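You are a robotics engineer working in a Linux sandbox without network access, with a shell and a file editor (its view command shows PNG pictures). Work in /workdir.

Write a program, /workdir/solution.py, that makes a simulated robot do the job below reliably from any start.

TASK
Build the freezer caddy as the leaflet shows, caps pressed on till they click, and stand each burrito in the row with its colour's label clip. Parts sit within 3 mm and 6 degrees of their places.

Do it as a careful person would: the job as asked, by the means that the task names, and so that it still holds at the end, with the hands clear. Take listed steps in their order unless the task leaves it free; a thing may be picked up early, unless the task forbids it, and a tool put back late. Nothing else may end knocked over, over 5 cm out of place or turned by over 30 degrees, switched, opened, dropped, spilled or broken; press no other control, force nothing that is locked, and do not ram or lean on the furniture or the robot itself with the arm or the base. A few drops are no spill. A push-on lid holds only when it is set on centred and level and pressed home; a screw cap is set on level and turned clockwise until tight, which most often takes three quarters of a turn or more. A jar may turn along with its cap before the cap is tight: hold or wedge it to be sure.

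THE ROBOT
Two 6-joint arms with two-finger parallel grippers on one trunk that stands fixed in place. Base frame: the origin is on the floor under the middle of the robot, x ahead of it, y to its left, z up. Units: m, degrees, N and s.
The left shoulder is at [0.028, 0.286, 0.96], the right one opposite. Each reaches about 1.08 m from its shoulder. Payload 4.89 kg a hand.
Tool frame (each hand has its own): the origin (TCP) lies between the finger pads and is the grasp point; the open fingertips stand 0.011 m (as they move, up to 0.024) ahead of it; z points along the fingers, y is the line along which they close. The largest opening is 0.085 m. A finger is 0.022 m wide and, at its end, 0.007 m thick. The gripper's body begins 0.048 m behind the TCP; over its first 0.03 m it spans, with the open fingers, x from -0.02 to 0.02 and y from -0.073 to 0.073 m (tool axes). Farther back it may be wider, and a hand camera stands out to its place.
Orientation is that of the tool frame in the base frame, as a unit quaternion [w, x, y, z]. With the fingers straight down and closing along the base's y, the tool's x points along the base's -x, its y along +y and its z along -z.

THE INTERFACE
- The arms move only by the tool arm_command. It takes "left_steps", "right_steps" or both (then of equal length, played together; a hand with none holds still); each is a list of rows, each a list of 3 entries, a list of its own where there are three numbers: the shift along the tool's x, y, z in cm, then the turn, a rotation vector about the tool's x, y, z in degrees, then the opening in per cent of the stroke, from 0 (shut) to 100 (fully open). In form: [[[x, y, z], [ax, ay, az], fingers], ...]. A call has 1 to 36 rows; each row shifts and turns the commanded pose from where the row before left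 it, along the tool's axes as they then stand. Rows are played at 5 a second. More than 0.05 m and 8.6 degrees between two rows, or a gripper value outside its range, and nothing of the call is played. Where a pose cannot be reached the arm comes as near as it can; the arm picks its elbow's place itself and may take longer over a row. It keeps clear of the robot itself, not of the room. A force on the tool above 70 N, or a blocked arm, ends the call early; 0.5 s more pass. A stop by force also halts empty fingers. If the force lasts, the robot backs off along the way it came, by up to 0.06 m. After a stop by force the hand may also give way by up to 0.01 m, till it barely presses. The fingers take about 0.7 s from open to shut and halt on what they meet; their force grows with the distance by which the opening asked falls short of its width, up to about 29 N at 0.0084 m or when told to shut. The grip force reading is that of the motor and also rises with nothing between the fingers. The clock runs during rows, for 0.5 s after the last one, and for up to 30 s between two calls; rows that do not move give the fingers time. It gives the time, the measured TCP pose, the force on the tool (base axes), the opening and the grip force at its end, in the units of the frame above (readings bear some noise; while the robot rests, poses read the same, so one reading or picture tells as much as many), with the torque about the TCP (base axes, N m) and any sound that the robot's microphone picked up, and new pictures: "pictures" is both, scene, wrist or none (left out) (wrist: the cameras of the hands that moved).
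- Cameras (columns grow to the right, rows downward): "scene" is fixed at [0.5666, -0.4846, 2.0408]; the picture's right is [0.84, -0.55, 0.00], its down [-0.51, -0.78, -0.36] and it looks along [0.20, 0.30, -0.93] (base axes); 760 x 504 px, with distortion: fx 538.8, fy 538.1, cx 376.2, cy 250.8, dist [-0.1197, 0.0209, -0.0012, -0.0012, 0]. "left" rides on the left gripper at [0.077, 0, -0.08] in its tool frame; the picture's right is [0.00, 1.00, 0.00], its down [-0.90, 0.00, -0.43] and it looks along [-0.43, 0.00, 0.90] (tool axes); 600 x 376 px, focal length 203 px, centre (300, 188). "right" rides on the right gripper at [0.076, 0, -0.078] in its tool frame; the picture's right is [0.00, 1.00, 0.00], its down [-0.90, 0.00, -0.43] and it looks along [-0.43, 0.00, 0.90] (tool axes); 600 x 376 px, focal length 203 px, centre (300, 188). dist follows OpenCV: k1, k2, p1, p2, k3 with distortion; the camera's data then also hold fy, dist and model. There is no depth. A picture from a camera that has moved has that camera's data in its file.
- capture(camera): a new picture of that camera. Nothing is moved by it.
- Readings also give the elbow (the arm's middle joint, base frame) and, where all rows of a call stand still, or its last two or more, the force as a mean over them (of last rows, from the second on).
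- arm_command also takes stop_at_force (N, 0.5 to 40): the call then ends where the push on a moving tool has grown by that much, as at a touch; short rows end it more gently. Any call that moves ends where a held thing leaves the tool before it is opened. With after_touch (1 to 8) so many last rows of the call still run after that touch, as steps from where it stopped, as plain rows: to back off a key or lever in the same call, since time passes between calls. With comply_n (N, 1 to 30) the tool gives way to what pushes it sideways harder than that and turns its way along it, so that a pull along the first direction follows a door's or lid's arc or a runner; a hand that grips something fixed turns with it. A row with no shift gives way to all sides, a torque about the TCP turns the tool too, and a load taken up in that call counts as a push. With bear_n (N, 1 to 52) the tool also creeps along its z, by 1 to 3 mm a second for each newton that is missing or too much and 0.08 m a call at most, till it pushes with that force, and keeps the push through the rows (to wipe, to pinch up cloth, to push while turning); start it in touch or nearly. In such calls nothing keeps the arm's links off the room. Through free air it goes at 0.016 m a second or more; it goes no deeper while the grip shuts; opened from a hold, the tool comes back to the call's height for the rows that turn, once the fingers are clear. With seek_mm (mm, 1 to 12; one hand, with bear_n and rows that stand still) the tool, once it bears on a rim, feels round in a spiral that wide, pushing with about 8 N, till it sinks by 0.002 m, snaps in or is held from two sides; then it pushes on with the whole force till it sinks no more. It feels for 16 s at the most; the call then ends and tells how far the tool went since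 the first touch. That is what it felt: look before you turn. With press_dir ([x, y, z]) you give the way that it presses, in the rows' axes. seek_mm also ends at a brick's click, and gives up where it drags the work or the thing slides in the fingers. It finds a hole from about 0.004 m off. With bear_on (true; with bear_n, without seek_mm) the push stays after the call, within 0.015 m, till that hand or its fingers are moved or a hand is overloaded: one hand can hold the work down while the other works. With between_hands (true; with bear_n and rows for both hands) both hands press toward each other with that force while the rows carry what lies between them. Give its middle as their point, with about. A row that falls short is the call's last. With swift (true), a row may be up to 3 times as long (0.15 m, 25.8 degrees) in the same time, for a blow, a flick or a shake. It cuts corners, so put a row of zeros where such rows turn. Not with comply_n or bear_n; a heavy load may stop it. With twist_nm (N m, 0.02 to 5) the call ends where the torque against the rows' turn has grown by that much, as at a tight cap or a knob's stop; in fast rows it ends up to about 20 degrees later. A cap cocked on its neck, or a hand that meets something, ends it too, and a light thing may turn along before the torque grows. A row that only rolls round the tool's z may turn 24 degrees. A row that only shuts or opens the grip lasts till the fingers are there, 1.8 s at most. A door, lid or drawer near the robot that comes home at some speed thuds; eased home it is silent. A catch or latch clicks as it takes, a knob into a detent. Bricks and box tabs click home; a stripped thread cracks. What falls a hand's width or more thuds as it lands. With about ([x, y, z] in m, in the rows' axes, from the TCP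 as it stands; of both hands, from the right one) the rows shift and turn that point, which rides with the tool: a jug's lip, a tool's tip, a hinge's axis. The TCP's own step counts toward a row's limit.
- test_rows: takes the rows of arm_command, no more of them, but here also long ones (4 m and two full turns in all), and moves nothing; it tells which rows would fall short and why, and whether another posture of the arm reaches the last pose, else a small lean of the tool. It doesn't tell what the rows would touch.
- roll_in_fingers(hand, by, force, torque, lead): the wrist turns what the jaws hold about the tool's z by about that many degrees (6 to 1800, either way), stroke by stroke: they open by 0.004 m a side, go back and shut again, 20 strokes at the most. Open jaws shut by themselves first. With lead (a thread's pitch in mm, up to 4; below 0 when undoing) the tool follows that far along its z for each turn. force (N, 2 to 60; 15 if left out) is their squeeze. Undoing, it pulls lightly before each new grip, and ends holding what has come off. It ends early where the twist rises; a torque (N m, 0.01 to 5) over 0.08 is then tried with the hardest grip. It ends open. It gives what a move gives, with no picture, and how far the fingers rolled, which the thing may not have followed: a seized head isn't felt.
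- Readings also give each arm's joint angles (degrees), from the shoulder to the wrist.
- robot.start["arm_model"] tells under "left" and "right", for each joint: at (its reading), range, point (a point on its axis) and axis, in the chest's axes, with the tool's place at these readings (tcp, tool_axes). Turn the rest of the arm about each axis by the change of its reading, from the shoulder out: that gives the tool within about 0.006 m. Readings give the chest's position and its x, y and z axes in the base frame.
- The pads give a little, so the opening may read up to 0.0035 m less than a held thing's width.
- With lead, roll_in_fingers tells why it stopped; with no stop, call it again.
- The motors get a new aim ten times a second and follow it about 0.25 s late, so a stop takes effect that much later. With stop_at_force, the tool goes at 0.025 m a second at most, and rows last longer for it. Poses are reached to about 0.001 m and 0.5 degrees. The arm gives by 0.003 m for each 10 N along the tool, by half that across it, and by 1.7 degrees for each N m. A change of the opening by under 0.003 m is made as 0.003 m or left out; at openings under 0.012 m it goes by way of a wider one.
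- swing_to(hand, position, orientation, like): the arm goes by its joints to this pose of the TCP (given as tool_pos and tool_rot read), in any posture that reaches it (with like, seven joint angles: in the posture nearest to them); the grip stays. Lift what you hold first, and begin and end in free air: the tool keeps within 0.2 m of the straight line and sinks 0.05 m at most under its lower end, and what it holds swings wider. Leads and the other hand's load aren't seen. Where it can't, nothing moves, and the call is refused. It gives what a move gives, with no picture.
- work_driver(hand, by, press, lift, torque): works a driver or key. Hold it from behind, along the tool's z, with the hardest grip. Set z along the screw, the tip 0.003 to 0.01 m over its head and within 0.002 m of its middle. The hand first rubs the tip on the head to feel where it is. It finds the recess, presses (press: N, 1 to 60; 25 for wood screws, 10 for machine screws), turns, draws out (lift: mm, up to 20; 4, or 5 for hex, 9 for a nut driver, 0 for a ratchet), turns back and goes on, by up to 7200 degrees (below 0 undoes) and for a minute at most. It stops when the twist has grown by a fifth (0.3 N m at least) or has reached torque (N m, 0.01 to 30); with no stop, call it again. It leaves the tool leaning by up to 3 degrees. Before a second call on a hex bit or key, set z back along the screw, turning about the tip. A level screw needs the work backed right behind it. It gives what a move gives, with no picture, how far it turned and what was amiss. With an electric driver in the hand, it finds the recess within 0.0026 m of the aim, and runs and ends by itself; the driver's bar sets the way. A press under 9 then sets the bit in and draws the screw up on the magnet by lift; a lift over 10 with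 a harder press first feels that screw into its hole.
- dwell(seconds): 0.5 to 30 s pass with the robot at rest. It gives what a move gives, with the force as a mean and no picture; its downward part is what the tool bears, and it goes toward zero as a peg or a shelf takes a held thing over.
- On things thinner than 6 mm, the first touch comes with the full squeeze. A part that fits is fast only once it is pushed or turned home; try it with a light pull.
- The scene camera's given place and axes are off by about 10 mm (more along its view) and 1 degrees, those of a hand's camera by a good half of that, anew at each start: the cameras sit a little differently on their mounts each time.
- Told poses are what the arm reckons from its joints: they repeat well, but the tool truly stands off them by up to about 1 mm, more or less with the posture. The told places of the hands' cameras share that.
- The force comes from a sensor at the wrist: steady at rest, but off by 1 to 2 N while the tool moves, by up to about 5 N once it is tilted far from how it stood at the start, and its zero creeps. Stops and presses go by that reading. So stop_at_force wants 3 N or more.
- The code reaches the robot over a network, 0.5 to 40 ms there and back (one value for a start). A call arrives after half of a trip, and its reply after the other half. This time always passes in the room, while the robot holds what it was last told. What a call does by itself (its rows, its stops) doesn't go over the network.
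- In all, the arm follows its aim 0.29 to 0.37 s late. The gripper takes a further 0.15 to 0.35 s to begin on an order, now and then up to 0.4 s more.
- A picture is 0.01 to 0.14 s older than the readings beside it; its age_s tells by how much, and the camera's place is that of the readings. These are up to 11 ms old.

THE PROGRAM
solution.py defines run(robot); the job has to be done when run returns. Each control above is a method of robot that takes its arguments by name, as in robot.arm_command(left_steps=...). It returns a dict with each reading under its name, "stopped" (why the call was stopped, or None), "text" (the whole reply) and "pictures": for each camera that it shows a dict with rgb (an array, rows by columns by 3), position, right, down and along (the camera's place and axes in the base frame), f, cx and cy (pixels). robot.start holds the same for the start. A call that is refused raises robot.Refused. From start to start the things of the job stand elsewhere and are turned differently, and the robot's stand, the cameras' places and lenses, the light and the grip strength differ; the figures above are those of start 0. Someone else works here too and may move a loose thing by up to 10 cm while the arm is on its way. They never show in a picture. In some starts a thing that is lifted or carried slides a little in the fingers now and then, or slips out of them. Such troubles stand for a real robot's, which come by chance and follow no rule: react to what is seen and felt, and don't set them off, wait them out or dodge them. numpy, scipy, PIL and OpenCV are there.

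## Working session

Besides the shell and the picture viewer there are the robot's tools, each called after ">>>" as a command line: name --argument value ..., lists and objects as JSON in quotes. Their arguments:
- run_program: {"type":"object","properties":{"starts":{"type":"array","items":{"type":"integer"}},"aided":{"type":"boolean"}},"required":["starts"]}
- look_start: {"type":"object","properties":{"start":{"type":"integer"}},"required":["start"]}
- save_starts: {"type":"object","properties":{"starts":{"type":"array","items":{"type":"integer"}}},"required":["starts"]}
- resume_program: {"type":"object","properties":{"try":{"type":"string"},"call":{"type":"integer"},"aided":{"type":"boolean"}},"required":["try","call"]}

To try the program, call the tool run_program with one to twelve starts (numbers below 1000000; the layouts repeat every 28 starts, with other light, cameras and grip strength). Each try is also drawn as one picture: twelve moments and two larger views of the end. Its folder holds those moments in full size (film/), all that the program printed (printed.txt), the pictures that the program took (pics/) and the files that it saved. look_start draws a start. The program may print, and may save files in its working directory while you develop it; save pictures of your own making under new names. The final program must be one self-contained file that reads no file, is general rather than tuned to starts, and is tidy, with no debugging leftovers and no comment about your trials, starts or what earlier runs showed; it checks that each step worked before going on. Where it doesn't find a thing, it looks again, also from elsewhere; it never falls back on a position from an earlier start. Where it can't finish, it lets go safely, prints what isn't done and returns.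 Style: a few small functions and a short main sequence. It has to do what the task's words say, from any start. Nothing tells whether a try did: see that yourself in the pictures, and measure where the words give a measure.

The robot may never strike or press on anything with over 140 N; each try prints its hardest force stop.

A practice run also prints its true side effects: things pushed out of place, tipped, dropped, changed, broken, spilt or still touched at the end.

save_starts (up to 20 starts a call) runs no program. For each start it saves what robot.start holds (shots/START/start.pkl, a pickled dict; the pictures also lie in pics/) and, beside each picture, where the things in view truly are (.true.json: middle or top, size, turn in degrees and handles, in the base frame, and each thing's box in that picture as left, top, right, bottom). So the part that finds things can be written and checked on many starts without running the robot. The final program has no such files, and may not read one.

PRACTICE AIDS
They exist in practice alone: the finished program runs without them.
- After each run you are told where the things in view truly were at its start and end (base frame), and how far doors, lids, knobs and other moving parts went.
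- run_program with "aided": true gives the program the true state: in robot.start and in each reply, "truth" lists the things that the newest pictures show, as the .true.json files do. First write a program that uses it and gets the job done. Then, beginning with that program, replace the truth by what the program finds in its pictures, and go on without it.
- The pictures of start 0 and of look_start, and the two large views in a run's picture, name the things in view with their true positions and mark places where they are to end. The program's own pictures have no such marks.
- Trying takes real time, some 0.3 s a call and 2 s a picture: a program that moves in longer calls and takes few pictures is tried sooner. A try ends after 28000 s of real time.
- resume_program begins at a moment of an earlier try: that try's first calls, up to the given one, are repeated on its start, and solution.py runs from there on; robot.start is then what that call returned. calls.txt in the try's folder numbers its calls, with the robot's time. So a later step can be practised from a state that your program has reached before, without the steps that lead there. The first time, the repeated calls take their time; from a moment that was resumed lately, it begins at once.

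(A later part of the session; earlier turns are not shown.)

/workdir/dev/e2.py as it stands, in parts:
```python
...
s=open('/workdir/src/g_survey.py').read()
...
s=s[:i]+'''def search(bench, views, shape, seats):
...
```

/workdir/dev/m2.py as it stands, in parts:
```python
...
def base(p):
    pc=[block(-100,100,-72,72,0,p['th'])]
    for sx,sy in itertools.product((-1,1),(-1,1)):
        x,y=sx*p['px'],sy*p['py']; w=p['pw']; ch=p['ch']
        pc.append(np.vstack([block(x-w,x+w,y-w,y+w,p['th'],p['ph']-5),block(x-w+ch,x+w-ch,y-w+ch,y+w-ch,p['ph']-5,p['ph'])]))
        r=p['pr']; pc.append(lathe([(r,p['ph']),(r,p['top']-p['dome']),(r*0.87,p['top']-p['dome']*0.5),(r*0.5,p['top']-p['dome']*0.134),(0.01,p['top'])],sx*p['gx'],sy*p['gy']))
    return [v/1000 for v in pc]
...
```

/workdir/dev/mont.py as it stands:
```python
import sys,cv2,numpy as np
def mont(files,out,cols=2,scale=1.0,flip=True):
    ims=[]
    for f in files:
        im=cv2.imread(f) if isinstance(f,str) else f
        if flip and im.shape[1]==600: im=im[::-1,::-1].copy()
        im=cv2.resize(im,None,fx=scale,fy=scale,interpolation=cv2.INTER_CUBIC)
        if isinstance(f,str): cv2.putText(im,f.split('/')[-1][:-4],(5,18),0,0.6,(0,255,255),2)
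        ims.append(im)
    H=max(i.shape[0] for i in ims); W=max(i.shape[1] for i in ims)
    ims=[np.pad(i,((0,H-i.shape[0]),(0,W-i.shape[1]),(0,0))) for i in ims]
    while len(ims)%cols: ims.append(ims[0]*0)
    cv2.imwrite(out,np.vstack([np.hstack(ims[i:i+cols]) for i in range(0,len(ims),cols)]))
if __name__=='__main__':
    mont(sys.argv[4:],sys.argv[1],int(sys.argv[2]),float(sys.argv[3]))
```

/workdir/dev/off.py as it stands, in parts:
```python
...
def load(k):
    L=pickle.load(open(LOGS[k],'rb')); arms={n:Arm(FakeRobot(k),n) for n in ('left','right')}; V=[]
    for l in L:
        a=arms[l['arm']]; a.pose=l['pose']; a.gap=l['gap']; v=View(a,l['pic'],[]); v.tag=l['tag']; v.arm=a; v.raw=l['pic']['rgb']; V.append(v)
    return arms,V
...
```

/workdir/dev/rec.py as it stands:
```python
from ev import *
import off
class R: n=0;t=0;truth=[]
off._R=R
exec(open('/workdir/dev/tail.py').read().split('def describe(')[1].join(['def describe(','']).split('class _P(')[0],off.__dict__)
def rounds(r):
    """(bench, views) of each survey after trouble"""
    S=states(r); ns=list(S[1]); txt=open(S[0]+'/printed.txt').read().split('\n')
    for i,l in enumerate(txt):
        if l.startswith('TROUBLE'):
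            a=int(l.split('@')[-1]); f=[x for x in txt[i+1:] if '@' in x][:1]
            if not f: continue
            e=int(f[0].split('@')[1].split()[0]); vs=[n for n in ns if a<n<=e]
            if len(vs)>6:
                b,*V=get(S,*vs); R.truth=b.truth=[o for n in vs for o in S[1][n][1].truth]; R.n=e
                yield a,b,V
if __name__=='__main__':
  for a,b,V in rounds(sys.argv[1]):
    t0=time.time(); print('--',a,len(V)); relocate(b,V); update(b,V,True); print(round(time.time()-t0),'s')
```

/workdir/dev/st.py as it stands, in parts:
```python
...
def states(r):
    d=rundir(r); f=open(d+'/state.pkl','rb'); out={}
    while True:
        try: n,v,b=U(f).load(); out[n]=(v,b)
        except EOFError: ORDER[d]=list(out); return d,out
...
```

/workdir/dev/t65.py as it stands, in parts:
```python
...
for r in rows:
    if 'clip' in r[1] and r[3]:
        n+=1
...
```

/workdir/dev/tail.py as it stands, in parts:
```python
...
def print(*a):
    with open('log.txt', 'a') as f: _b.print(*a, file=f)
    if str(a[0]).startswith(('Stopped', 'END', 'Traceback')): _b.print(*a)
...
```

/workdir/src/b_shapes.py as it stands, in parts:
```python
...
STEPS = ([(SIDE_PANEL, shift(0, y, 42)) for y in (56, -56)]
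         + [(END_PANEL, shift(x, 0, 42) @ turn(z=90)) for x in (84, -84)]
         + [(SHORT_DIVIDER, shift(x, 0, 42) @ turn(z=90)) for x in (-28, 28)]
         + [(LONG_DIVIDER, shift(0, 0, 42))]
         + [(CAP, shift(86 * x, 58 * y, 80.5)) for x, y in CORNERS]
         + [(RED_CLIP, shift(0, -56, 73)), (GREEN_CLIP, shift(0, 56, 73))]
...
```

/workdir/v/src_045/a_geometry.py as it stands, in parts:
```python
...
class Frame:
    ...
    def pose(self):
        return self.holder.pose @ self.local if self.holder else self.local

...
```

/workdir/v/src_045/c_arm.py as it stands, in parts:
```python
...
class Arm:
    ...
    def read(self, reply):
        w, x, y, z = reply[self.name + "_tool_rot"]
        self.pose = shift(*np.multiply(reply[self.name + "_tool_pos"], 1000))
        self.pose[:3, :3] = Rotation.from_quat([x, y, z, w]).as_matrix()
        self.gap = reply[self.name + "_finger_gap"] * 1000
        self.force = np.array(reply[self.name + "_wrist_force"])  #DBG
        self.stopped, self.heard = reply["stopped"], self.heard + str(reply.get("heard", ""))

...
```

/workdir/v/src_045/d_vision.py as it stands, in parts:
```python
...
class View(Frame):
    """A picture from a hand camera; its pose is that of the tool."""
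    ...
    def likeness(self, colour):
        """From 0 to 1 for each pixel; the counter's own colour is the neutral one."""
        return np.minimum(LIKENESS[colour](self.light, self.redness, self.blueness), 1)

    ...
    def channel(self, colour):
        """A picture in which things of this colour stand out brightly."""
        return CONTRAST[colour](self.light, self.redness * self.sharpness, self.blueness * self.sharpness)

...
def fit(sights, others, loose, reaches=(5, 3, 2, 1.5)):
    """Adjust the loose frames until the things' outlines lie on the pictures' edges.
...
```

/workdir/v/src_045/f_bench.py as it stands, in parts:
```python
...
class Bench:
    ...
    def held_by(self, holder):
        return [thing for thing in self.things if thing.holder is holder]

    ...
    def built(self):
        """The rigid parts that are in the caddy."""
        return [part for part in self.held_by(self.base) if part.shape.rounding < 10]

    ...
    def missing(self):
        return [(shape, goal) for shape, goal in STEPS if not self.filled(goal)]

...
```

>>> resume_program --try "040_start157" --call 338 --aided true

```text
start 157: the program ran to its end; ended at 1298 s after 170 calls; force stops 0; side effects: none; picture: runs/046_start157/film.png
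truly, at the start (base frame, m): caddy base middle [0.775, 0.08, 0.951], turned -72.0 degrees; side panel middle [0.687, 0.288, 0.948], turned -72.0 degrees; end panel middle [0.592, 0.258, 0.948], turned -72.0 degrees; short divider middle [0.777, -0.155, 0.948], turned -72.0 degrees; side panel middle [0.735, 0.304, 0.948], turned -72.0 degrees; end panel middle [0.64, 0.273, 0.948], turned -72.0 degrees; short divider middle [0.825, -0.14, 0.948], turned -72.0 degrees; long divider middle [0.872, -0.125, 0.948], turned -72.0 degrees; label clip middle [0.946, -0.049, 0.927], turned -58.0 degrees; frozen burrito middle [0.538, 0.419, 0.931], turned 14.0 degrees; frozen burrito middle [0.611, 0.442, 0.931], turned 19.0 degrees; frozen burrito middle [0.749, 0.463, 0.931], turned 29.0 degrees; label clip middle [0.68, -0.195, 0.915], turned -86.0 degrees; frozen burrito middle [0.78, -0.333, 0.931], turned 13.0 degrees; frozen burrito middle [0.852, -0.31, 0.931], turned -161.0 degrees; frozen burrito middle [0.963, -0.248, 0.931], turned -173.0 degrees
truly, at the end (base frame, m): caddy base middle [0.774, 0.08, 0.951], turned -72.0 degrees; side panel middle [0.828, 0.098, 0.952], turned -72.0 degrees; end panel middle [0.799, 0.001, 0.952], turned -162.0 degrees; short divider middle [0.766, 0.107, 0.952], turned 18.0 degrees; side panel middle [0.721, 0.063, 0.952], turned -72.0 degrees; end panel middle [0.748, 0.161, 0.952], turned 18.0 degrees; short divider middle [0.783, 0.054, 0.952], turned 18.0 degrees; long divider middle [0.774, 0.081, 0.952], turned -72.0 degrees; label clip middle [0.72, 0.064, 0.983], turned -73.0 degrees; frozen burrito middle [0.765, 0.019, 0.977], turned 18.0 degrees; frozen burrito middle [0.731, 0.125, 0.977], turned -42.0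 degrees; frozen burrito middle [0.748, 0.072, 0.977], turned -27.0 degrees; label clip middle [0.828, 0.097, 0.983], turned -72.0 degrees; frozen burrito middle [0.784, 0.142, 0.977], turned 33.0 degrees; frozen burrito middle [0.801, 0.088, 0.977], turned 47.0 degrees; frozen burrito middle [0.817, 0.037, 0.977], turned 39.0 degrees
END calls 508 time 1298.2 cpu 63 MB 323 longest 9
```

```bash
cd /workdir; cut -c1-190 runs/046_start157/log.txt | grep -v "before grasp"
```

```text
red burrito @338 t838 (-388 -126 21 up+y yaw 177) TRUE[-0.4 -0.6  0. ] tilt 90 [L c26 t53 r-0 e119 s46 o52 g(-6 36)] [L c15 t37 r0 e75 s39 o52 g(-6 36)]
   gripped 41.6 [-0.6  0.1  0.2 -0.1  0.1 -0. ] [-0.6  0.3 -1.6]
   lookout 320 55 60
   inspect @353 0.85 0.64 [ 0.2  0.2  0.   0.   0.  -0.2] [ 0.4 -0.2 -1.1 -0.  -0.  -0. ] TRUE[-0.2 -0.1  0.8] tilt 180
   lowered (0, 0) True  [ 0.1 -0.3  0.5 -0.4 -0.1 -0.2] [1.5 0.4 0.8] 41.6
   inspect @362 0.83 0.79 [-0.   0.1  0.2  0.   0.   0. ] [-0.6  0.1  0.2  1.   0.9  0. ] TRUE[ 0.1  0.9 -0.4] tilt 180
   off centre [-0.1 -0.6] TRUE[-0.5  1.1]
red burrito @363 t906 (-369 88 21 up+y yaw -170) TRUE[-0.6  0.2  0. ] tilt 90 [L c23 t45 r0 e56 s-53 o52 g(-7 42)] [L c27 t45 r0 e99 s-10 o52 g(-7 42)]
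   gripped 41.6 [ 0.3 -0.3 -0.4 -0.1  0.4 -0.1] [ 1.8 -0.4 -0.7]
   lookout 260 55 45
   inspect @377 0.83 0.76 [ 0.5 -0.4 -0.7  0.   0.  -0. ] [ 1.5  0.2 -0.7  0.1 -0.   0. ] TRUE[-0.4 -0.6  1.5] tilt 1
   lowered (0, 0) False  [ 0.1  0.3 -0.7  0.  -0.2  0.4] [ 0.4  0.2 -3.3] 41.6
   inspect @385 0.76 0.83 [0.2 0.4 0.4 0.  0.  0.2] [ 0.1  0.7  0.   1.8 -0.   0. ] TRUE[ 0.  -0.6  0.1] tilt 0
   off centre [-0.4  0.5] TRUE[-0.3  0.8]
red burrito @386 t966 (-389 -51 21 up+y yaw -178) TRUE[-0.2  0.6  0. ] tilt 90 [L c26 t53 r-0 e112 s56 o52 g(-6 36)] [L c15 t37 r0 e100 s-31 o52 g(-6 36)]
   gripped 41.6 [ 0.3  0.1 -0.2  0.  -0.2 -0.1] [-0.8  0.  -1.3]
   lookout 260 55 45
   (reconsidered) False 0.78 0.69
   inspect @397 0.8 0.76 [-0.2 -0.6 -0.3  0.   0.  -0.1] [ 0.5  0.  -0.9  2.   0.8 -0.8] TRUE[-0.   0.3  0.9] tilt 179
   lowered (0, 0) True  [-0.9  1.1  0.1  0.1 -0.1  0.3] [ 0.8 -0.3 -1.1] 41.6
   inspect @404 0.77 0.83 [0.5 0.1 0.1 0.  0.  0.1] [ 1.7  0.8 -0.1  0.5  0.2  0. ] TRUE[-0.3 -0.7  0.3] tilt 180
   off centre [1.1 1.6] TRUE[1.3 1.3]
CENTRE [L c35 t0 r0 e64 s-14 o52 g(-0 46)] 40 40
   gripped 44.8 [ 0.1 -0.  -0.4  0.1 -0.1 -0.2] [ 0.5  0.  -1.5]
   moved [-0.1  0.2 -0.4  0.1 -0.1 -0.2] [ 1.2 -0.5 -1.9]
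   inspect @415 0.79 0.61 [-0.6 -0.2 -0.2  0.   0.   0.1] [-0.3  1.2 -0.1 -0.2  1.2 -0. ] TRUE[ 0.4 -0.7  0.6] tilt 180
   off centre [-0.3  1.2] TRUE[0.  0.8]
green burrito @416 t1046 (402 -113 21 up+y yaw -3) TRUE[-0.2  0.4  0. ] tilt 90 [R c31 t60 r-0 e52 s-36 o52 g(-5 44)] [R c11 t30 r0 e54 s3 o52 g(-5 44)]
   gripped 41.6 [-0.3 -0.9  0.  -0.   0.   0.1] [-2.7 -1.1  0.4]
   lookout 320 55 45
   inspect @432 0.8 0.62 [ 0.9  0.5 -0.3  0.   0.   0.3] [-1.7  0.1 -1.1  0.  -0.   0. ] TRUE[-0.5  2.7  0.7] tilt 1
   lowered (0, 0) True  [-0.  -0.3 -0.7 -0.1 -0.1 -0.2] [ 0.3 -0.3  0.7] 41.6
   inspect @439 0.76 0.64 [-0.3 -0.2 -0.5  0.   0.  -0.2] [ 2.3 -0.5  0.2  0.4  2.2  0. ] TRUE[0.5 0.3 1.1] tilt 0
   off centre [-0.1  2.4] TRUE[0.9 3.3]
CENTRE [R c39 t15 r0 e28 s4 o52 g(-3 46)] 40 40
   gripped 41.6 [-0.5 -0.3 -0.  -0.3  0.1 -0.1] [ 0.2 -0.4 -0.3]
   moved [-0.5 -0.1  0.1 -0.3  0.1 -0.1] [ 0.2  0.  -0.5]
   inspect @450 0.77 0.57 [-0.2 -0.1  0.3  0.   0.   0. ] [-0.6  0.3  0.3 -2.3 -0.1  0. ] TRUE[ 0.4 -0.3  0.7] tilt 0
   off centre [-0.6  0.3] TRUE[0.  0.5]
green burrito @451 t1138 (400 -37 21 up+y yaw -178) TRUE[ 0.2 -0.2  0. ] tilt 90 [R c26 t45 r-0 e65 s98 o52 g(-7 42)] [R c36 t45 r0 e71 s20 o52 g(-7 42)]
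   gripped 41.6 [ 0.1 -0.4  0.4  0.   0.1  0. ] [ 2.4  0.4 -0.4]
   lookout 260 55 45
   (reconsidered) False 0.74 0.67
   inspect @464 0.73 0.77 [0.1 0.3 0.2 0.  0.  0. ] [ 0.9  0.6 -0.5  2.1 -1.   1.2] TRUE[-0.2  0.2  1.2] tilt 180
   lowered (0, 0) False  [ 1.4  1.8  0.2 -0.  -0.4  0.2] [-0.8 -1.3 -1.9] 41.6
   inspect @473 0.74 0.79 [ 0.  -0.7  0.2  0.   0.  -0.2] [-0.4 -0.8  0.6  0.9 -1.8  0. ] TRUE[-0.8 -0.1  0. ] tilt 180
   off centre [0.9 0. ] TRUE[0.6 0.2]
green burrito @474 t1199 (373 87 21 up+y yaw -8) TRUE[-0.1  0.6  0. ] tilt 90 [R c58 t47 r15 e24 s-60 o52 g(-12 47)] [R c42 t45 r0 e75 s24 o52 g(-12 47)]
   gripped 44.8 [ 0.1 -0.3  0.2  0.1 -0.  -0.1] [-1.7 -1.5  0.4]
   lookout 260 55 45
   inspect @487 0.73 0.8 [-0.2 -0.3  0.1  0.   0.   0.1] [ 0.7 -0.2 -0.9 -0.1 -0.2 -0. ] TRUE[-0.2  1.   1.2] tilt 0
   lowered (0, 0) False  [ 0.6  0.   0.1 -0.2 -0.  -0.1] [-2.  -1.4 -2.1] 44.4
   inspect @496 0.71 0.88 [ 0.1  0.4 -0.2  0.   0.  -0. ] [-0.5 -1.6  0.9 -0.8 -0.8 -0. ] TRUE[-1.7 -0.5 -0.2] tilt 0
   off centre [1.6 0.4] TRUE[0.3 0.2]
CENTRE [R c46 t15 r0 e38 s43 o52 g(-3 52)] 40 40
   gripped 45.6 [-0.5  0.1 -0.1 -0.   0.   0. ] [ 0.3 -0.3  0.3]
   moved [-0.3  0.6 -0.2  0.  -0.1  0. ] [-0.3 -0.2  0.9]
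   inspect @504 0.69 0.87 [-0.  -0.5  0.2  0.   0.   0. ] [ 0.5 -0.   0.3 -0.3  0.5 -0. ] TRUE[-2.7 -0.   0.3] tilt 0
   off centre [ 0.5 -0. ] TRUE[-1.9 -0.2]
END calls 508 time 1298.2 cpu 63 MB 323 longest 9
```

```bash
cd /workdir && cat dev/st.py; cat dev/t111.py | head -40; grep -l "TRUE" runs/*/log.txt | tr '\n' ' '
```

```text
from off import *
ORDER={}
class U(pickle.Unpickler):
    def persistent_load(s,p): return None if p[0]=='none' else fingers(p[1]) if p[0]=='fingers' else globals()[p[1]]
def rundir(r): return sorted(glob.glob('/workdir/runs/*%s'%r))[-1]
def revive(v,d):
    if v.light is not None: return v
    f=[f for f in sorted(glob.glob(d+'/pics/*.png'),key=lambda f:int(f.split('/')[-1].split('_')[0])) if '/000_' not in f][ORDER[d].index(v.n)]; assert v.arm.name in f; v.raw=cv2.imread(f)[...,::-1].copy()
    keep=dict(local=v.local,robot_parts=v.robot_parts)
    View.__init__(v,v.arm,dict(rgb=v.raw,f=v.focal,cx=v.centre[0]+.5,cy=v.centre[1]+.5),[]); v.__dict__.update(keep); return v
def states(r):
    d=rundir(r); f=open(d+'/state.pkl','rb'); out={}
    while True:
        try: n,v,b=U(f).load(); out[n]=(v,b)
        except EOFError: ORDER[d]=list(out); return d,out
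def get(S,*ns):
    """views ns in the bench of the last one"""
    d,o=S; b=o[ns[-1]][1]; vs=[]
    for n in ns:
        v=revive(o[n][0],d); v.mount=[a for a in b.arms if a.name==v.arm.name][0].mount; vs.append(v)
    return (b,*vs)
# replay the second pass of each survey that ended with something askew
from rec import *
import re,gc
out=[]; off.print=lambda *a:out.append(' '.join(map(str,a)))
for r in sys.argv[1:]:
    S=states(r); ns=list(S[1]); f=S[0]+'/log.txt'; txt=open(f).read().split('\n'); a=int(min(ns))-1; seen=[]
    for l in txt:
        if l.startswith('TROUBLE'): a=int(l.split('@')[-1]); seen=[]
        if 'found again' in l and 'NOT' not in l:
            e=int(l.split('@')[1].split()[0])
            if seen and e!=seen[0] and e not in seen and 'askew' in l:
                vs=[n for n in ns if a<n<=e][-24:]; b,*V=get(S,*vs); R.truth=b.truth=[o for n in vs for o in S[1][n][1].truth]; R.n=e
                for k in b.loose(RACK):
                    if (inv(b.site)@k.pose)[0,3]>0: k.shape=RACK_WITH_PLATE
                out.clear(); update(b,V,True,[t for t in b.loose_parts() if t.askew])
                c=lambda l:re.sub(r' +',' ',re.sub(r'@\d+ t\d+|found again','',l))
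                print(r,e,'OLD',re.sub(r'\[([\d.]+)[\d. ]*\]',r'\1',c(l),count=1)[:75],'NEW',*[re.sub(r'\[([\d.]+)[\d. ]*\]',r'\1',c(x),count=1)[:95] for x in out if 'found' in x],flush=True)
                for v in V: v.light=v.redness=v.blueness=v.sharpness=v.raw=None
                View.likeness.cache_clear(); View.channel.cache_clear(); gc.collect()
            seen.append(e)
runs/013_start5/log.txt runs/014_start0/log.txt runs/014_start11/log.txt runs/014_start14/log.txt runs/014_start22/log.txt runs/014_start23/log.txt runs/014_start5/log.txt runs/015_start1/log.txt runs/015_start15/log.txt runs/015_start17/log.txt runs/015_start2/log.txt runs/015_start22/log.txt runs/015_start23/log.txt runs/015_start3/log.txt runs/015_start4/log.txt runs/015_start6/log.txt runs/015_start7/log.txt runs/015_start8/log.txt runs/015_start9/log.txt runs/016_start15/log.txt runs/016_start17/log.txt runs/016_start2/log.txt runs/016_start22/log.txt runs/016_start23/log.txt runs/016_start4/log.txt runs/018_start0/log.txt runs/018_start11/log.txt runs/018_start18/log.txt runs/018_start19/log.txt runs/018_start5/log.txt runs/018_start7/log.txt runs/019_start0/log.txt runs/019_start11/log.txt runs/019_start18/log.txt runs/019_start19/log.txt runs/019_start5/log.txt runs/019_start7/log.txt runs/020_start0/log.txt runs/020_start18/log.txt runs/020_start19/log.txt runs/020_start2/log.txt runs/020_start22/log.txt runs/020_start27/log.txt runs/021_start38/log.txt runs/021_start41/log.txt runs/021_start44/log.txt runs/021_start48/log.txt runs/021_start49/log.txt runs/021_start55/log.txt runs/022_start29/log.txt runs/022_start34/log.txt runs/022_start36/log.txt runs/022_start40/log.txt runs/022_start52/log.txt runs/022_start53/log.txt runs/023_start31/log.txt runs/023_start32/log.txt runs/023_start33/log.txt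 runs/023_start35/log.txt runs/023_start37/log.txt runs/023_start39/log.txt runs/023_start42/log.txt runs/023_start43/log.txt runs/023_start45/log.txt runs/023_start51/log.txt runs/023_start54/log.txt runs/024_start59/log.txt runs/024_start60/log.txt runs/024_start67/log.txt runs/024_start71/log.txt runs/026_start100/log.txt runs/026_start103/log.txt runs/027_start14/log.txt runs/027_start19/log.txt runs/027_start22/log.txt runs/027_start26/log.txt runs/027_start3/log.txt runs/027_start9/log.txt runs/033_start1/log.txt runs/033_start12/log.txt runs/033_start16/log.txt runs/033_start20/log.txt runs/033_start25/log.txt runs/033_start6/log.txt runs/035_start1/log.txt runs/035_start12/log.txt runs/035_start16/log.txt runs/035_start25/log.txt runs/036_start30/log.txt runs/036_start37/log.txt runs/036_start46/log.txt runs/036_start51/log.txt runs/046_start157/log.txt 
```

```bash
cd /workdir && nproc && cat dev/off.py | head -30 && cat dev/rec.py | head -20 && cat > dev/t112.py <<'EOF'
# accuracy of the seat check for burritos under different priors
from rec import *
import re,gc,copy
off.print=lambda *a:None
rows=[]
for r in sys.argv[2:]:
    try: S=states(r)
    except Exception as e: print(r,'bad',e); continue
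    txt=open(S[0]+'/log.txt').read().split('\n'); cur=None
    for i,l in enumerate(txt):
        if not l.startswith(' '): cur=l
        if l.startswith('   lowered') and cur and re.match('(red|green) burrito',cur):
            nx=[x for x in txt[i+1:i+4] if 'inspect @' in x]
            if not nx: continue
            n=int(nx[0].split('@')[1].split()[0])
            if n+1 not in S[1]: continue
            b,*V=get(S,n,n+1); base=b.base
            part=[t for t in b.held_by(base) if 'burrito' in t.shape.name]
            tr=S[1][n][1].truth+b.truth
            tb=[o for o in tr if o['name']=='caddy base']; tc=[o for o in tr if 'burrito' in o['name']]
            if not tb or not part: continue
            own=[v for v in V][0]
            order=[g for s,g in STEPS if 'burrito' in s.name]
            part=max(part,key=lambda t:np.argmin([norm((t.local-g)[:3,3]) for g in order])); k=int(np.argmin([norm((part.local-g)[:3,3]) for g in order])); goal=order[k]
            a=np.radians(tb[0]['yaw']); Rm=base.pose[:3,:3]
            o=min(tc,key=lambda o:norm(((np.subtract(o['centre'],tb[0]['centre'])*1000)@Rm)[:2]-goal[:2,3]))
            true=((np.subtract(o['centre'],tb[0]['centre'])*1000)@Rm)[:2]-goal[:2,3]
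            if norm(true)>9: continue
            keep=[(f,f.local) for f in (base,part,*V)]; res=[]
            for tight,vs,again in (([3,3,.7,3,3,1],V,0),([3,3,.7,.5,.5,1],V,0),([3,3,0,0,0,0],V,0),([3,3,0,0,0,0],V[:1],0),([3,3,0,0,0,0],V[1:],0),([3,3,1,0,0,0],V,0)):
                for f,l0 in keep: f.local=l0
                frames={base:[1.5,1.5,.7,0,0,.7],part:tight}
                if len(vs)>1: frames[V[1]]=[1.2,1.2,1.2,.2,.2,.2]
                m=fit(list(product(vs,{base,part,*b.built()})),b.things,frames)
                res.append([*((part.local-goal)[:2,3]-true),m[part]])
            rows.append((r,k,true,np.array(res),o.get('tilt')))
            for v in V: v.light=v.redness=v.blueness=v.sharpness=v.raw=None
            View.likeness.cache_clear(); View.channel.cache_clear()
    del S; gc.collect()
pickle.dump(rows,open(sys.argv[1],'wb'))
EOF
cd v && export OMP_NUM_THREADS=1 && (timeout 500 python ../dev/t112.py b1.pkl 021_start38 021_start41 021_start44 021_start48 021_start49 021_start55 022_start29 022_start34 022_start36 022_start40 046_start157 & timeout 500 python ../dev/t112.py b2.pkl 023_start31 023_start32 023_start33 023_start35 023_start37 023_start39 023_start42 023_start43 023_start45 036_start30 036_start37 036_start46 036_start51; wait); cat > ../dev/t113.py <<'EOF'
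import pickle,numpy as np,sys
np.set_printoptions(precision=2,suppress=True,linewidth=200)
rows=sum((pickle.load(open(f,'rb')) for f in sys.argv[1:]),[])
E=np.array([r[3] for r in rows]); K=np.array([r[1] for r in rows]); T=np.array([r[2] for r in rows]); print(len(rows),'true >3:',(np.linalg.norm(T,axis=1)>3).mean(),'tilts',sorted({min(r[4],180-r[4]) for r in rows}))
N=np.linalg.norm(E[...,:2],axis=2)
print('rms',np.sqrt((N**2).mean(0)),'p90',np.percentile(N,90,axis=0),'max',N.max(0),'match',E[...,2].mean(0))
for k in range(6): print(k,(K==k).sum(),'true',T[K==k].mean(0),T[K==k].std(0),'rms',np.sqrt((N[K==k]**2).mean(0)),'bias',*E[K==k][...,:2].mean(0).round(1))
EOF
python ../dev/t113.py b1.pkl b2.pkl
```

```text
2
import glob,pickle,sys,os,time
for f in sorted(glob.glob('/workdir/src/*.py')): exec(compile(open(f).read(),f,'exec'))
sys.path.insert(0,'/workdir/dev'); sys.path.insert(0,'/workdir')
from mont import mont
np.set_printoptions(suppress=True,linewidth=200,precision=2)
def truth(s):
    import json
    out={}
    for c in ('scene','left','right'):
        for t in json.load(open(f'/workdir/shots/{s}/pics/000_{c}.true.json'))['things']: out[(t['name'],tuple(t['centre']))]=t
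    return list(out.values())
class FakeRobot:
    def __init__(s,k): s.start=pickle.load(open(f'/workdir/shots/{k}/start.pkl','rb'))
LOGS={int(f.split('start')[1].split('/')[0]):f for f in sorted(glob.glob('/workdir/runs/01[01]*/log.pkl'))}
def load(k):
    L=pickle.load(open(LOGS[k],'rb')); arms={n:Arm(FakeRobot(k),n) for n in ('left','right')}; V=[]
    for l in L:
        a=arms[l['arm']]; a.pose=l['pose']; a.gap=l['gap']; v=View(a,l['pic'],[]); v.tag=l['tag']; v.arm=a; v.raw=l['pic']['rgb']; V.append(v)
    return arms,V
def true_things(k):
    out=[]; T=truth(k); b=[t for t in T if t['name']=='caddy base'][0]; nclip=0
    for t in T:
        P=shift(*np.array(t['centre'])*1000)@turn(z=t['yaw']); n=t['name']
        if n=='caddy base': out.append(Thing(BASE,P@shift(z=-41)))
        elif n=='frozen burrito': out.append(Thing(RED_BURRITO if t['centre'][1]>b['centre'][1] else GREEN_BURRITO,P@turn(x=90)))
        elif n=='label clip': out.append(Thing(RED_CLIP,P@turn(x=t['tilt'])))
        else: out.append(Thing({s.name:s for s in (SIDE_PANEL,END_PANEL,SHORT_DIVIDER,LONG_DIVIDER)}[n],P))
    return out
def draw(v,things,others=None,K=2,reach=1.5,crop=None):
    im=cv2.resize(v.raw[...,::-1],None,fx=K,fy=K,interpolation=cv2.INTER_CUBIC)
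from ev import *
import off
class R: n=0;t=0;truth=[]
off._R=R
exec(open('/workdir/dev/tail.py').read().split('def describe(')[1].join(['def describe(','']).split('class _P(')[0],off.__dict__)
def rounds(r):
    """(bench, views) of each survey after trouble"""
    S=states(r); ns=list(S[1]); txt=open(S[0]+'/printed.txt').read().split('\n')
    for i,l in enumerate(txt):
        if l.startswith('TROUBLE'):
            a=int(l.split('@')[-1]); f=[x for x in txt[i+1:] if '@' in x][:1]
            if not f: continue
            e=int(f[0].split('@')[1].split()[0]); vs=[n for n in ns if a<n<=e]
            if len(vs)>6:
                b,*V=get(S,*vs); R.truth=b.truth=[o for n in vs for o in S[1][n][1].truth]; R.n=e
                yield a,b,V
if __name__=='__main__':
  for a,b,V in rounds(sys.argv[1]):
    t0=time.time(); print('--',a,len(V)); relocate(b,V); update(b,V,True); print(round(time.time()-t0),'s')
Traceback (most recent call last):
  File "/workdir/v/../dev/t112.py", line 17, in <module>
    b,*V=get(S,n,n+1); base=b.base
         ~~~^^^^^^^^^
  File "/workdir/dev/st.py", line 20, in get
    v=revive(o[n][0],d); v.mount=[a for a in b.arms if a.name==v.arm.name][0].mount; vs.append(v)
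  File "/workdir/dev/st.py", line 8, in revive
    f=[f for f in sorted(glob.glob(d+'/pics/*.png'),key=lambda f:int(f.split('/')[-1].split('_')[0])) if '/000_' not in f][ORDER[d].index(v.n)]; assert v.arm.name in f; v.raw=cv2.imread(f)[...,::-1].copy()
                                                                                                                                                        ^^^^^^^^^^^^^^^
AssertionError
Traceback (most recent call last):
  File "/workdir/v/../dev/t113.py", line 3, in <module>
    rows=sum((pickle.load(open(f,'rb')) for f in sys.argv[1:]),[])
  File "/workdir/v/../dev/t113.py", line 3, in <genexpr>
    rows=sum((pickle.load(open(f,'rb')) for f in sys.argv[1:]),[])
                          ~~~~^^^^^^^^
FileNotFoundError: [Errno 2] No such file or directory: 'b1.pkl'
```

```bash
cd /workdir && sed -i "s/\[ORDER\[d\].index(v.n)\]/[ORDER[d].index(v.n)-len(ORDER[d])]/" dev/st.py && cd v && export OMP_NUM_THREADS=1 && (timeout 500 python ../dev/t112.py b1.pkl 021_start38 021_start41 021_start44 021_start48 021_start49 021_start55 046_start157 & timeout 500 python ../dev/t112.py b3.pkl 022_start29 022_start34 022_start36 022_start40 022_start52 022_start53; wait); python ../dev/t113.py b[123].pkl
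```

```text
125 true >3: 0.232 tilts [0]
rms [1.46 1.26 1.32 1.73 1.72 1.25] p90 [2.25 1.88 1.91 2.83 2.88 1.88] max [3.42 2.57 3.89 4.71 5.   2.63] match [0.77 0.75 0.74 0.76 0.75 0.75]
0 21 true [ 0.82 -0.19] [1.07 1.28] rms [1.31 1.29 1.2  1.24 1.57 1.34] bias [-0.2 -0.9] [ 0.5 -0.9] [ 0.5 -0.7] [ 0.6 -0.5] [-0.4 -0.4] [ 0.6 -0.9]
1 21 true [0.75 0.66] [1.29 1.23] rms [1.11 0.94 0.88 1.86 1.14 0.91] bias [-0.4 -0.2] [ 0.1 -0.3] [ 0.1 -0.3] [-0.1 -0.5] [ 0.1 -0.3] [ 0.1 -0.2]
2 21 true [ 1.93 -0.57] [0.92 1.28] rms [1.53 1.19 1.16 1.73 1.44 1.19] bias [-1.1  0.2] [-0.6  0. ] [-0.5 -0.1] [-0.6  0.2] [-0.7 -0.1] [-0.7 -0. ]
3 21 true [-0.18  1.52] [1.79 1.96] rms [1.71 1.5  1.9  1.89 2.48 1.42] bias [ 0.  -0.5] [-0.2 -0.1] [-0.4  0.8] [-0.3  1. ] [-1.1 -0.4] [-0.2 -0.3]
4 21 true [-0.32 -0.14] [1.46 0.91] rms [0.91 0.99 1.   1.18 1.52 1.02] bias [0.1 0.4] [0.4 0.2] [0.3 0.4] [0.5 0.2] [0.6 0.6] [0.4 0.2]
5 20 true [-1.01  0.05] [1.38 1.62] rms [1.94 1.52 1.51 2.23 1.84 1.52] bias [1.1 0.6] [0.9 0.5] [0.9 0.6] [0.6 1.2] [1.1 0.5] [0.9 0.5]
```

```bash
cd /workdir && cat > dev/t114.py <<'EOF'
# end errors of kit parts in aided runs, in the caddy's frame
from rec import *
import gc
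P={'side panel':[(0,56),(0,-56)],'end panel':[(84,0),(-84,0)],'short divider':[(28,0),(-28,0)],'long divider':[(0,0)],'label clip':[(0,56),(0,-56)]}
out={}
for r in sys.argv[1:]:
    try: d,o=states(r)
    except Exception as e: continue
    ns=list(o)[-30:]; b=o[ns[-1]][1]
    if len(b.missing())>1: continue
    tr=[t for n in ns[::-1] for t in o[n][1].truth]
    tb=[t for t in tr if t['name']=='caddy base'][0]; Rm=b.base.pose[:3,:3]; line=[]
    for k,pl in P.items():
        for q in pl:
            c=[((np.subtract(t['centre'],tb['centre'])*1000)@Rm)[:2]-q for t in tr if t['name']==k]
            c=[x for x in c if norm(x)<12]
            if c: out.setdefault((k,q),[]).append(c[0]); line+=[c[0].round(1)]*(k=='label clip')
    print(r,*line); del o; gc.collect()
for k,v in out.items():
    v=np.array(v); print(k,len(v),'mean',v.mean(0),'std',v.std(0),'max',np.sort(norm(v,axis=1))[-3:])
EOF
cd v && export OMP_NUM_THREADS=1 && timeout 500 python ../dev/t114.py $(cd ../runs; ls -d 02[1-7]_* 03[3-6]_*); python - <<'EOF'
import numpy as np
for line in open('/workdir/dev/ends.txt'):
    it=line.strip().split('|'); s,_,x,y,a=it[0].split(); a=np.radians(float(a)); R=np.array([[np.cos(a),-np.sin(a)],[np.sin(a),np.cos(a)]])
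    print(s,*[((np.array([float(t.split()[1])-float(x),float(t.split()[2])-float(y)])*1000)@R).round(1) for t in it[1:] if t[0]=='c'])
EOF
```

```text
021_start38 [0.3 0.6] [-0.9  0.6]
021_start41 [-0.1  0.6] [ 0.1 -0.6]
021_start44 [ 0.1 -0.3] [-1.4 -0.3]
021_start48 [-0.3 -0. ] [-0.  -0.9]
021_start49 [-0.7 -0.3] [-0.6 -0.3]
021_start55 [-0.4  0.9] [-2.4  0. ]
022_start29 [0.2 0.6] [-1.1 -0.3]
022_start34 [1.3 1.3] [-0.1 -0.6]
022_start36 [0.1 0.6] [-1.1 -0.3]
022_start40 [0.  0.6] [ 0.9 -0.9]
022_start52 [1.3 0.3] [0.9 0. ]
022_start53 [0.8 0.6] [0.5 0. ]
023_start33 [1.7 0. ] [-0.7 -0.3]
023_start35 [ 1.3 -0.7] [ 0.3 -0.9]
023_start37 [-1.7  1.2] [1. 0.]
023_start42 [2.3 1. ] [1.1 0. ]
023_start45 [0.6 0.6] [-2.2  1. ]
023_start51 [-0.   0.6] [ 0.  -0.6]
023_start54 [0.2 0.3] [0.1 0.6]
024_start59 [0.2 0.6] [-0.2 -0.6]
024_start60 [0.9 0.3] [0.4 0.3]
024_start67 [-0.6  0.6] [ 0.6 -0.6]
024_start71 [1.1 0.3] [-0.1 -0.6]
026_start100 [-0.2  0.9] [-1.7 -0.3]
026_start103 [0.  0.6] [-1.  -0.3]
170 [ -0.2 -55.7] [ 0.5 56.6]
171 [ -0.5 -56.6] [ 0.2 55.7]
172 [ -0.5 -56.6] [-2.  55.3]
176 [  0.1 -56.6] [ 1.8 56. ]
177 [ -0.2 -55.7] [-0.4 56.9]
178 [ -1.5 -56.3] [ 2.4 56. ]
179 [ -0.2 -55.7] [-1.4 57.2]
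180 [  0.1 -56.6] [-1.  56.9]
191 [ -0.5 -56.6] [ 1.5 56.3]
192 [ -1.5 -56.3] [ 0.5 56.6]Traceback (most recent call last):
  File "/workdir/v/../dev/t114.py", line 12, in <module>
    tb=[t for t in tr if t['name']=='caddy base'][0]; Rm=b.base.pose[:3,:3]; line=[]
       ~~~~~~~~~~~~~~~~~~~~~~~~~~~~~~~~~~~~~~~~~~^^^
IndexError: list index out of range
```

```bash
cd /workdir && python - <<'EOF'
s=open('dev/t112.py').read()
s=s.replace("'(red|green) burrito'","'(red|green) clip'").replace("'burrito' in","'clip' in")
s=s.replace("(([3,3,.7,3,3,1],V,0),([3,3,.7,.5,.5,1],V,0),([3,3,0,0,0,0],V,0),([3,3,0,0,0,0],V[:1],0),([3,3,0,0,0,0],V[1:],0),([3,3,1,0,0,0],V,0))",
"(([1,1,.7,1,1,1],V,0),([3,3,.7,.7,.7,1],V,0),([3,.5,.7,.7,.7,1],V,0),([3,.5,.7,.7,.7,1],V[:1],0),([3,.5,.7,.7,.7,1],V[1:],0))")
open('dev/t115.py','w').write(s)
EOF
cd v && export OMP_NUM_THREADS=1 && (timeout 500 python ../dev/t115.py c1.pkl $(cd ../runs; ls -d 02[12]_* 036_* 035_*) & timeout 500 python ../dev/t115.py c2.pkl $(cd ../runs; ls -d 02[346]_* 033_*); wait); python - <<'EOF'
import pickle,numpy as np
np.set_printoptions(precision=2,suppress=True,linewidth=200)
rows=sum((pickle.load(open(f,'rb')) for f in ('c1.pkl','c2.pkl')),[])
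E=np.array([r[3] for r in rows]); K=np.array([r[1] for r in rows]); T=np.array([r[2] for r in rows]); print(len(rows),'true std',T.std(0),np.sort(abs(T[:,0]))[-8:])
print('x rms',np.sqrt((E[...,0]**2).mean(0)),'max',abs(E[...,0]).max(0),'y rms',np.sqrt((E[...,1]**2).mean(0)),'match',E[...,2].mean(0))
for r in sorted(rows,key=lambda r:-abs(r[2][0]))[:10]: print(r[0],r[1],r[2],'measured',r[3][:,0]+r[2][0],r[3][2,2])
print()
for r in sorted(rows,key=lambda r:-abs(r[3][2,0]))[:6]: print(r[0],r[1],r[2],'measured',r[3][:,0]+r[2][0],r[3][2,2])
EOF
```

```text
54 true std [0.93 0.52] [1.37 1.55 1.67 1.72 1.74 1.78 1.79 1.83]
x rms [0.67 0.64 0.69 1.02 0.74] max [1.66 1.63 1.76 2.81 1.88] y rms [0.62 0.75 0.5  0.5  0.53] match [0.72 0.72 0.72 0.61 0.82]
023_start42 1 [1.83 0.01] measured [0.17 0.2  0.4  0.69 0.59] 0.5367022255727494
026_start100 0 [-1.79 -0.29] measured [-0.22 -0.73 -0.1  -0.57 -0.19] 0.9649598709858435
023_start33 1 [1.78 0.02] measured [0.41 0.87 0.66 2.11 0.79] 0.565641048571989
023_start45 0 [-1.74  0.95] measured [-0.74 -0.86 -0.87 -1.13 -0.43] 0.8800654618822412
036_start37 0 [1.72 0.05] measured [1.13 1.46 1.53 1.45 0.79] 0.9453440774910267
036_start51 1 [ 1.67 -0.45] measured [0.52 1.43 1.11 3.35 1.12] 0.5620221011388954
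023_start37 1 [-1.55  1.22] measured [-0.41 -0.64 -0.67  1.26 -0.78] 0.6729425005930202
021_start55 0 [-1.37 -0.3 ] measured [-1.11 -1.57 -1.28 -1.21 -0.57] 0.8696919506155396
022_start52 1 [1.3  0.31] measured [ 0.58  1.15  0.97 -0.    1.01] 0.45678094944117653
036_start37 1 [-1.29 -0.04] measured [-0.74 -1.2  -1.26  1.25 -1.32] 0.7289677593983829

024_start59 1 [ 1.11 -0.65] measured [-0.09  0.39 -0.65  1.31 -0.43] 0.4492921980173574
026_start100 0 [-1.79 -0.29] measured [-0.22 -0.73 -0.1  -0.57 -0.19] 0.9649598709858435
023_start42 1 [1.83 0.01] measured [0.17 0.2  0.4  0.69 0.59] 0.5367022255727494
023_start33 1 [1.78 0.02] measured [0.41 0.87 0.66 2.11 0.79] 0.565641048571989
024_start60 1 [0.98 0.31] measured [-0.29 -0.6  -0.1  -0.14 -0.04] 0.524575803856278
022_start34 1 [0.97 0.31] measured [-0.07 -0.14 -0.05 -0.29  0.17] 0.6910417758725256
```

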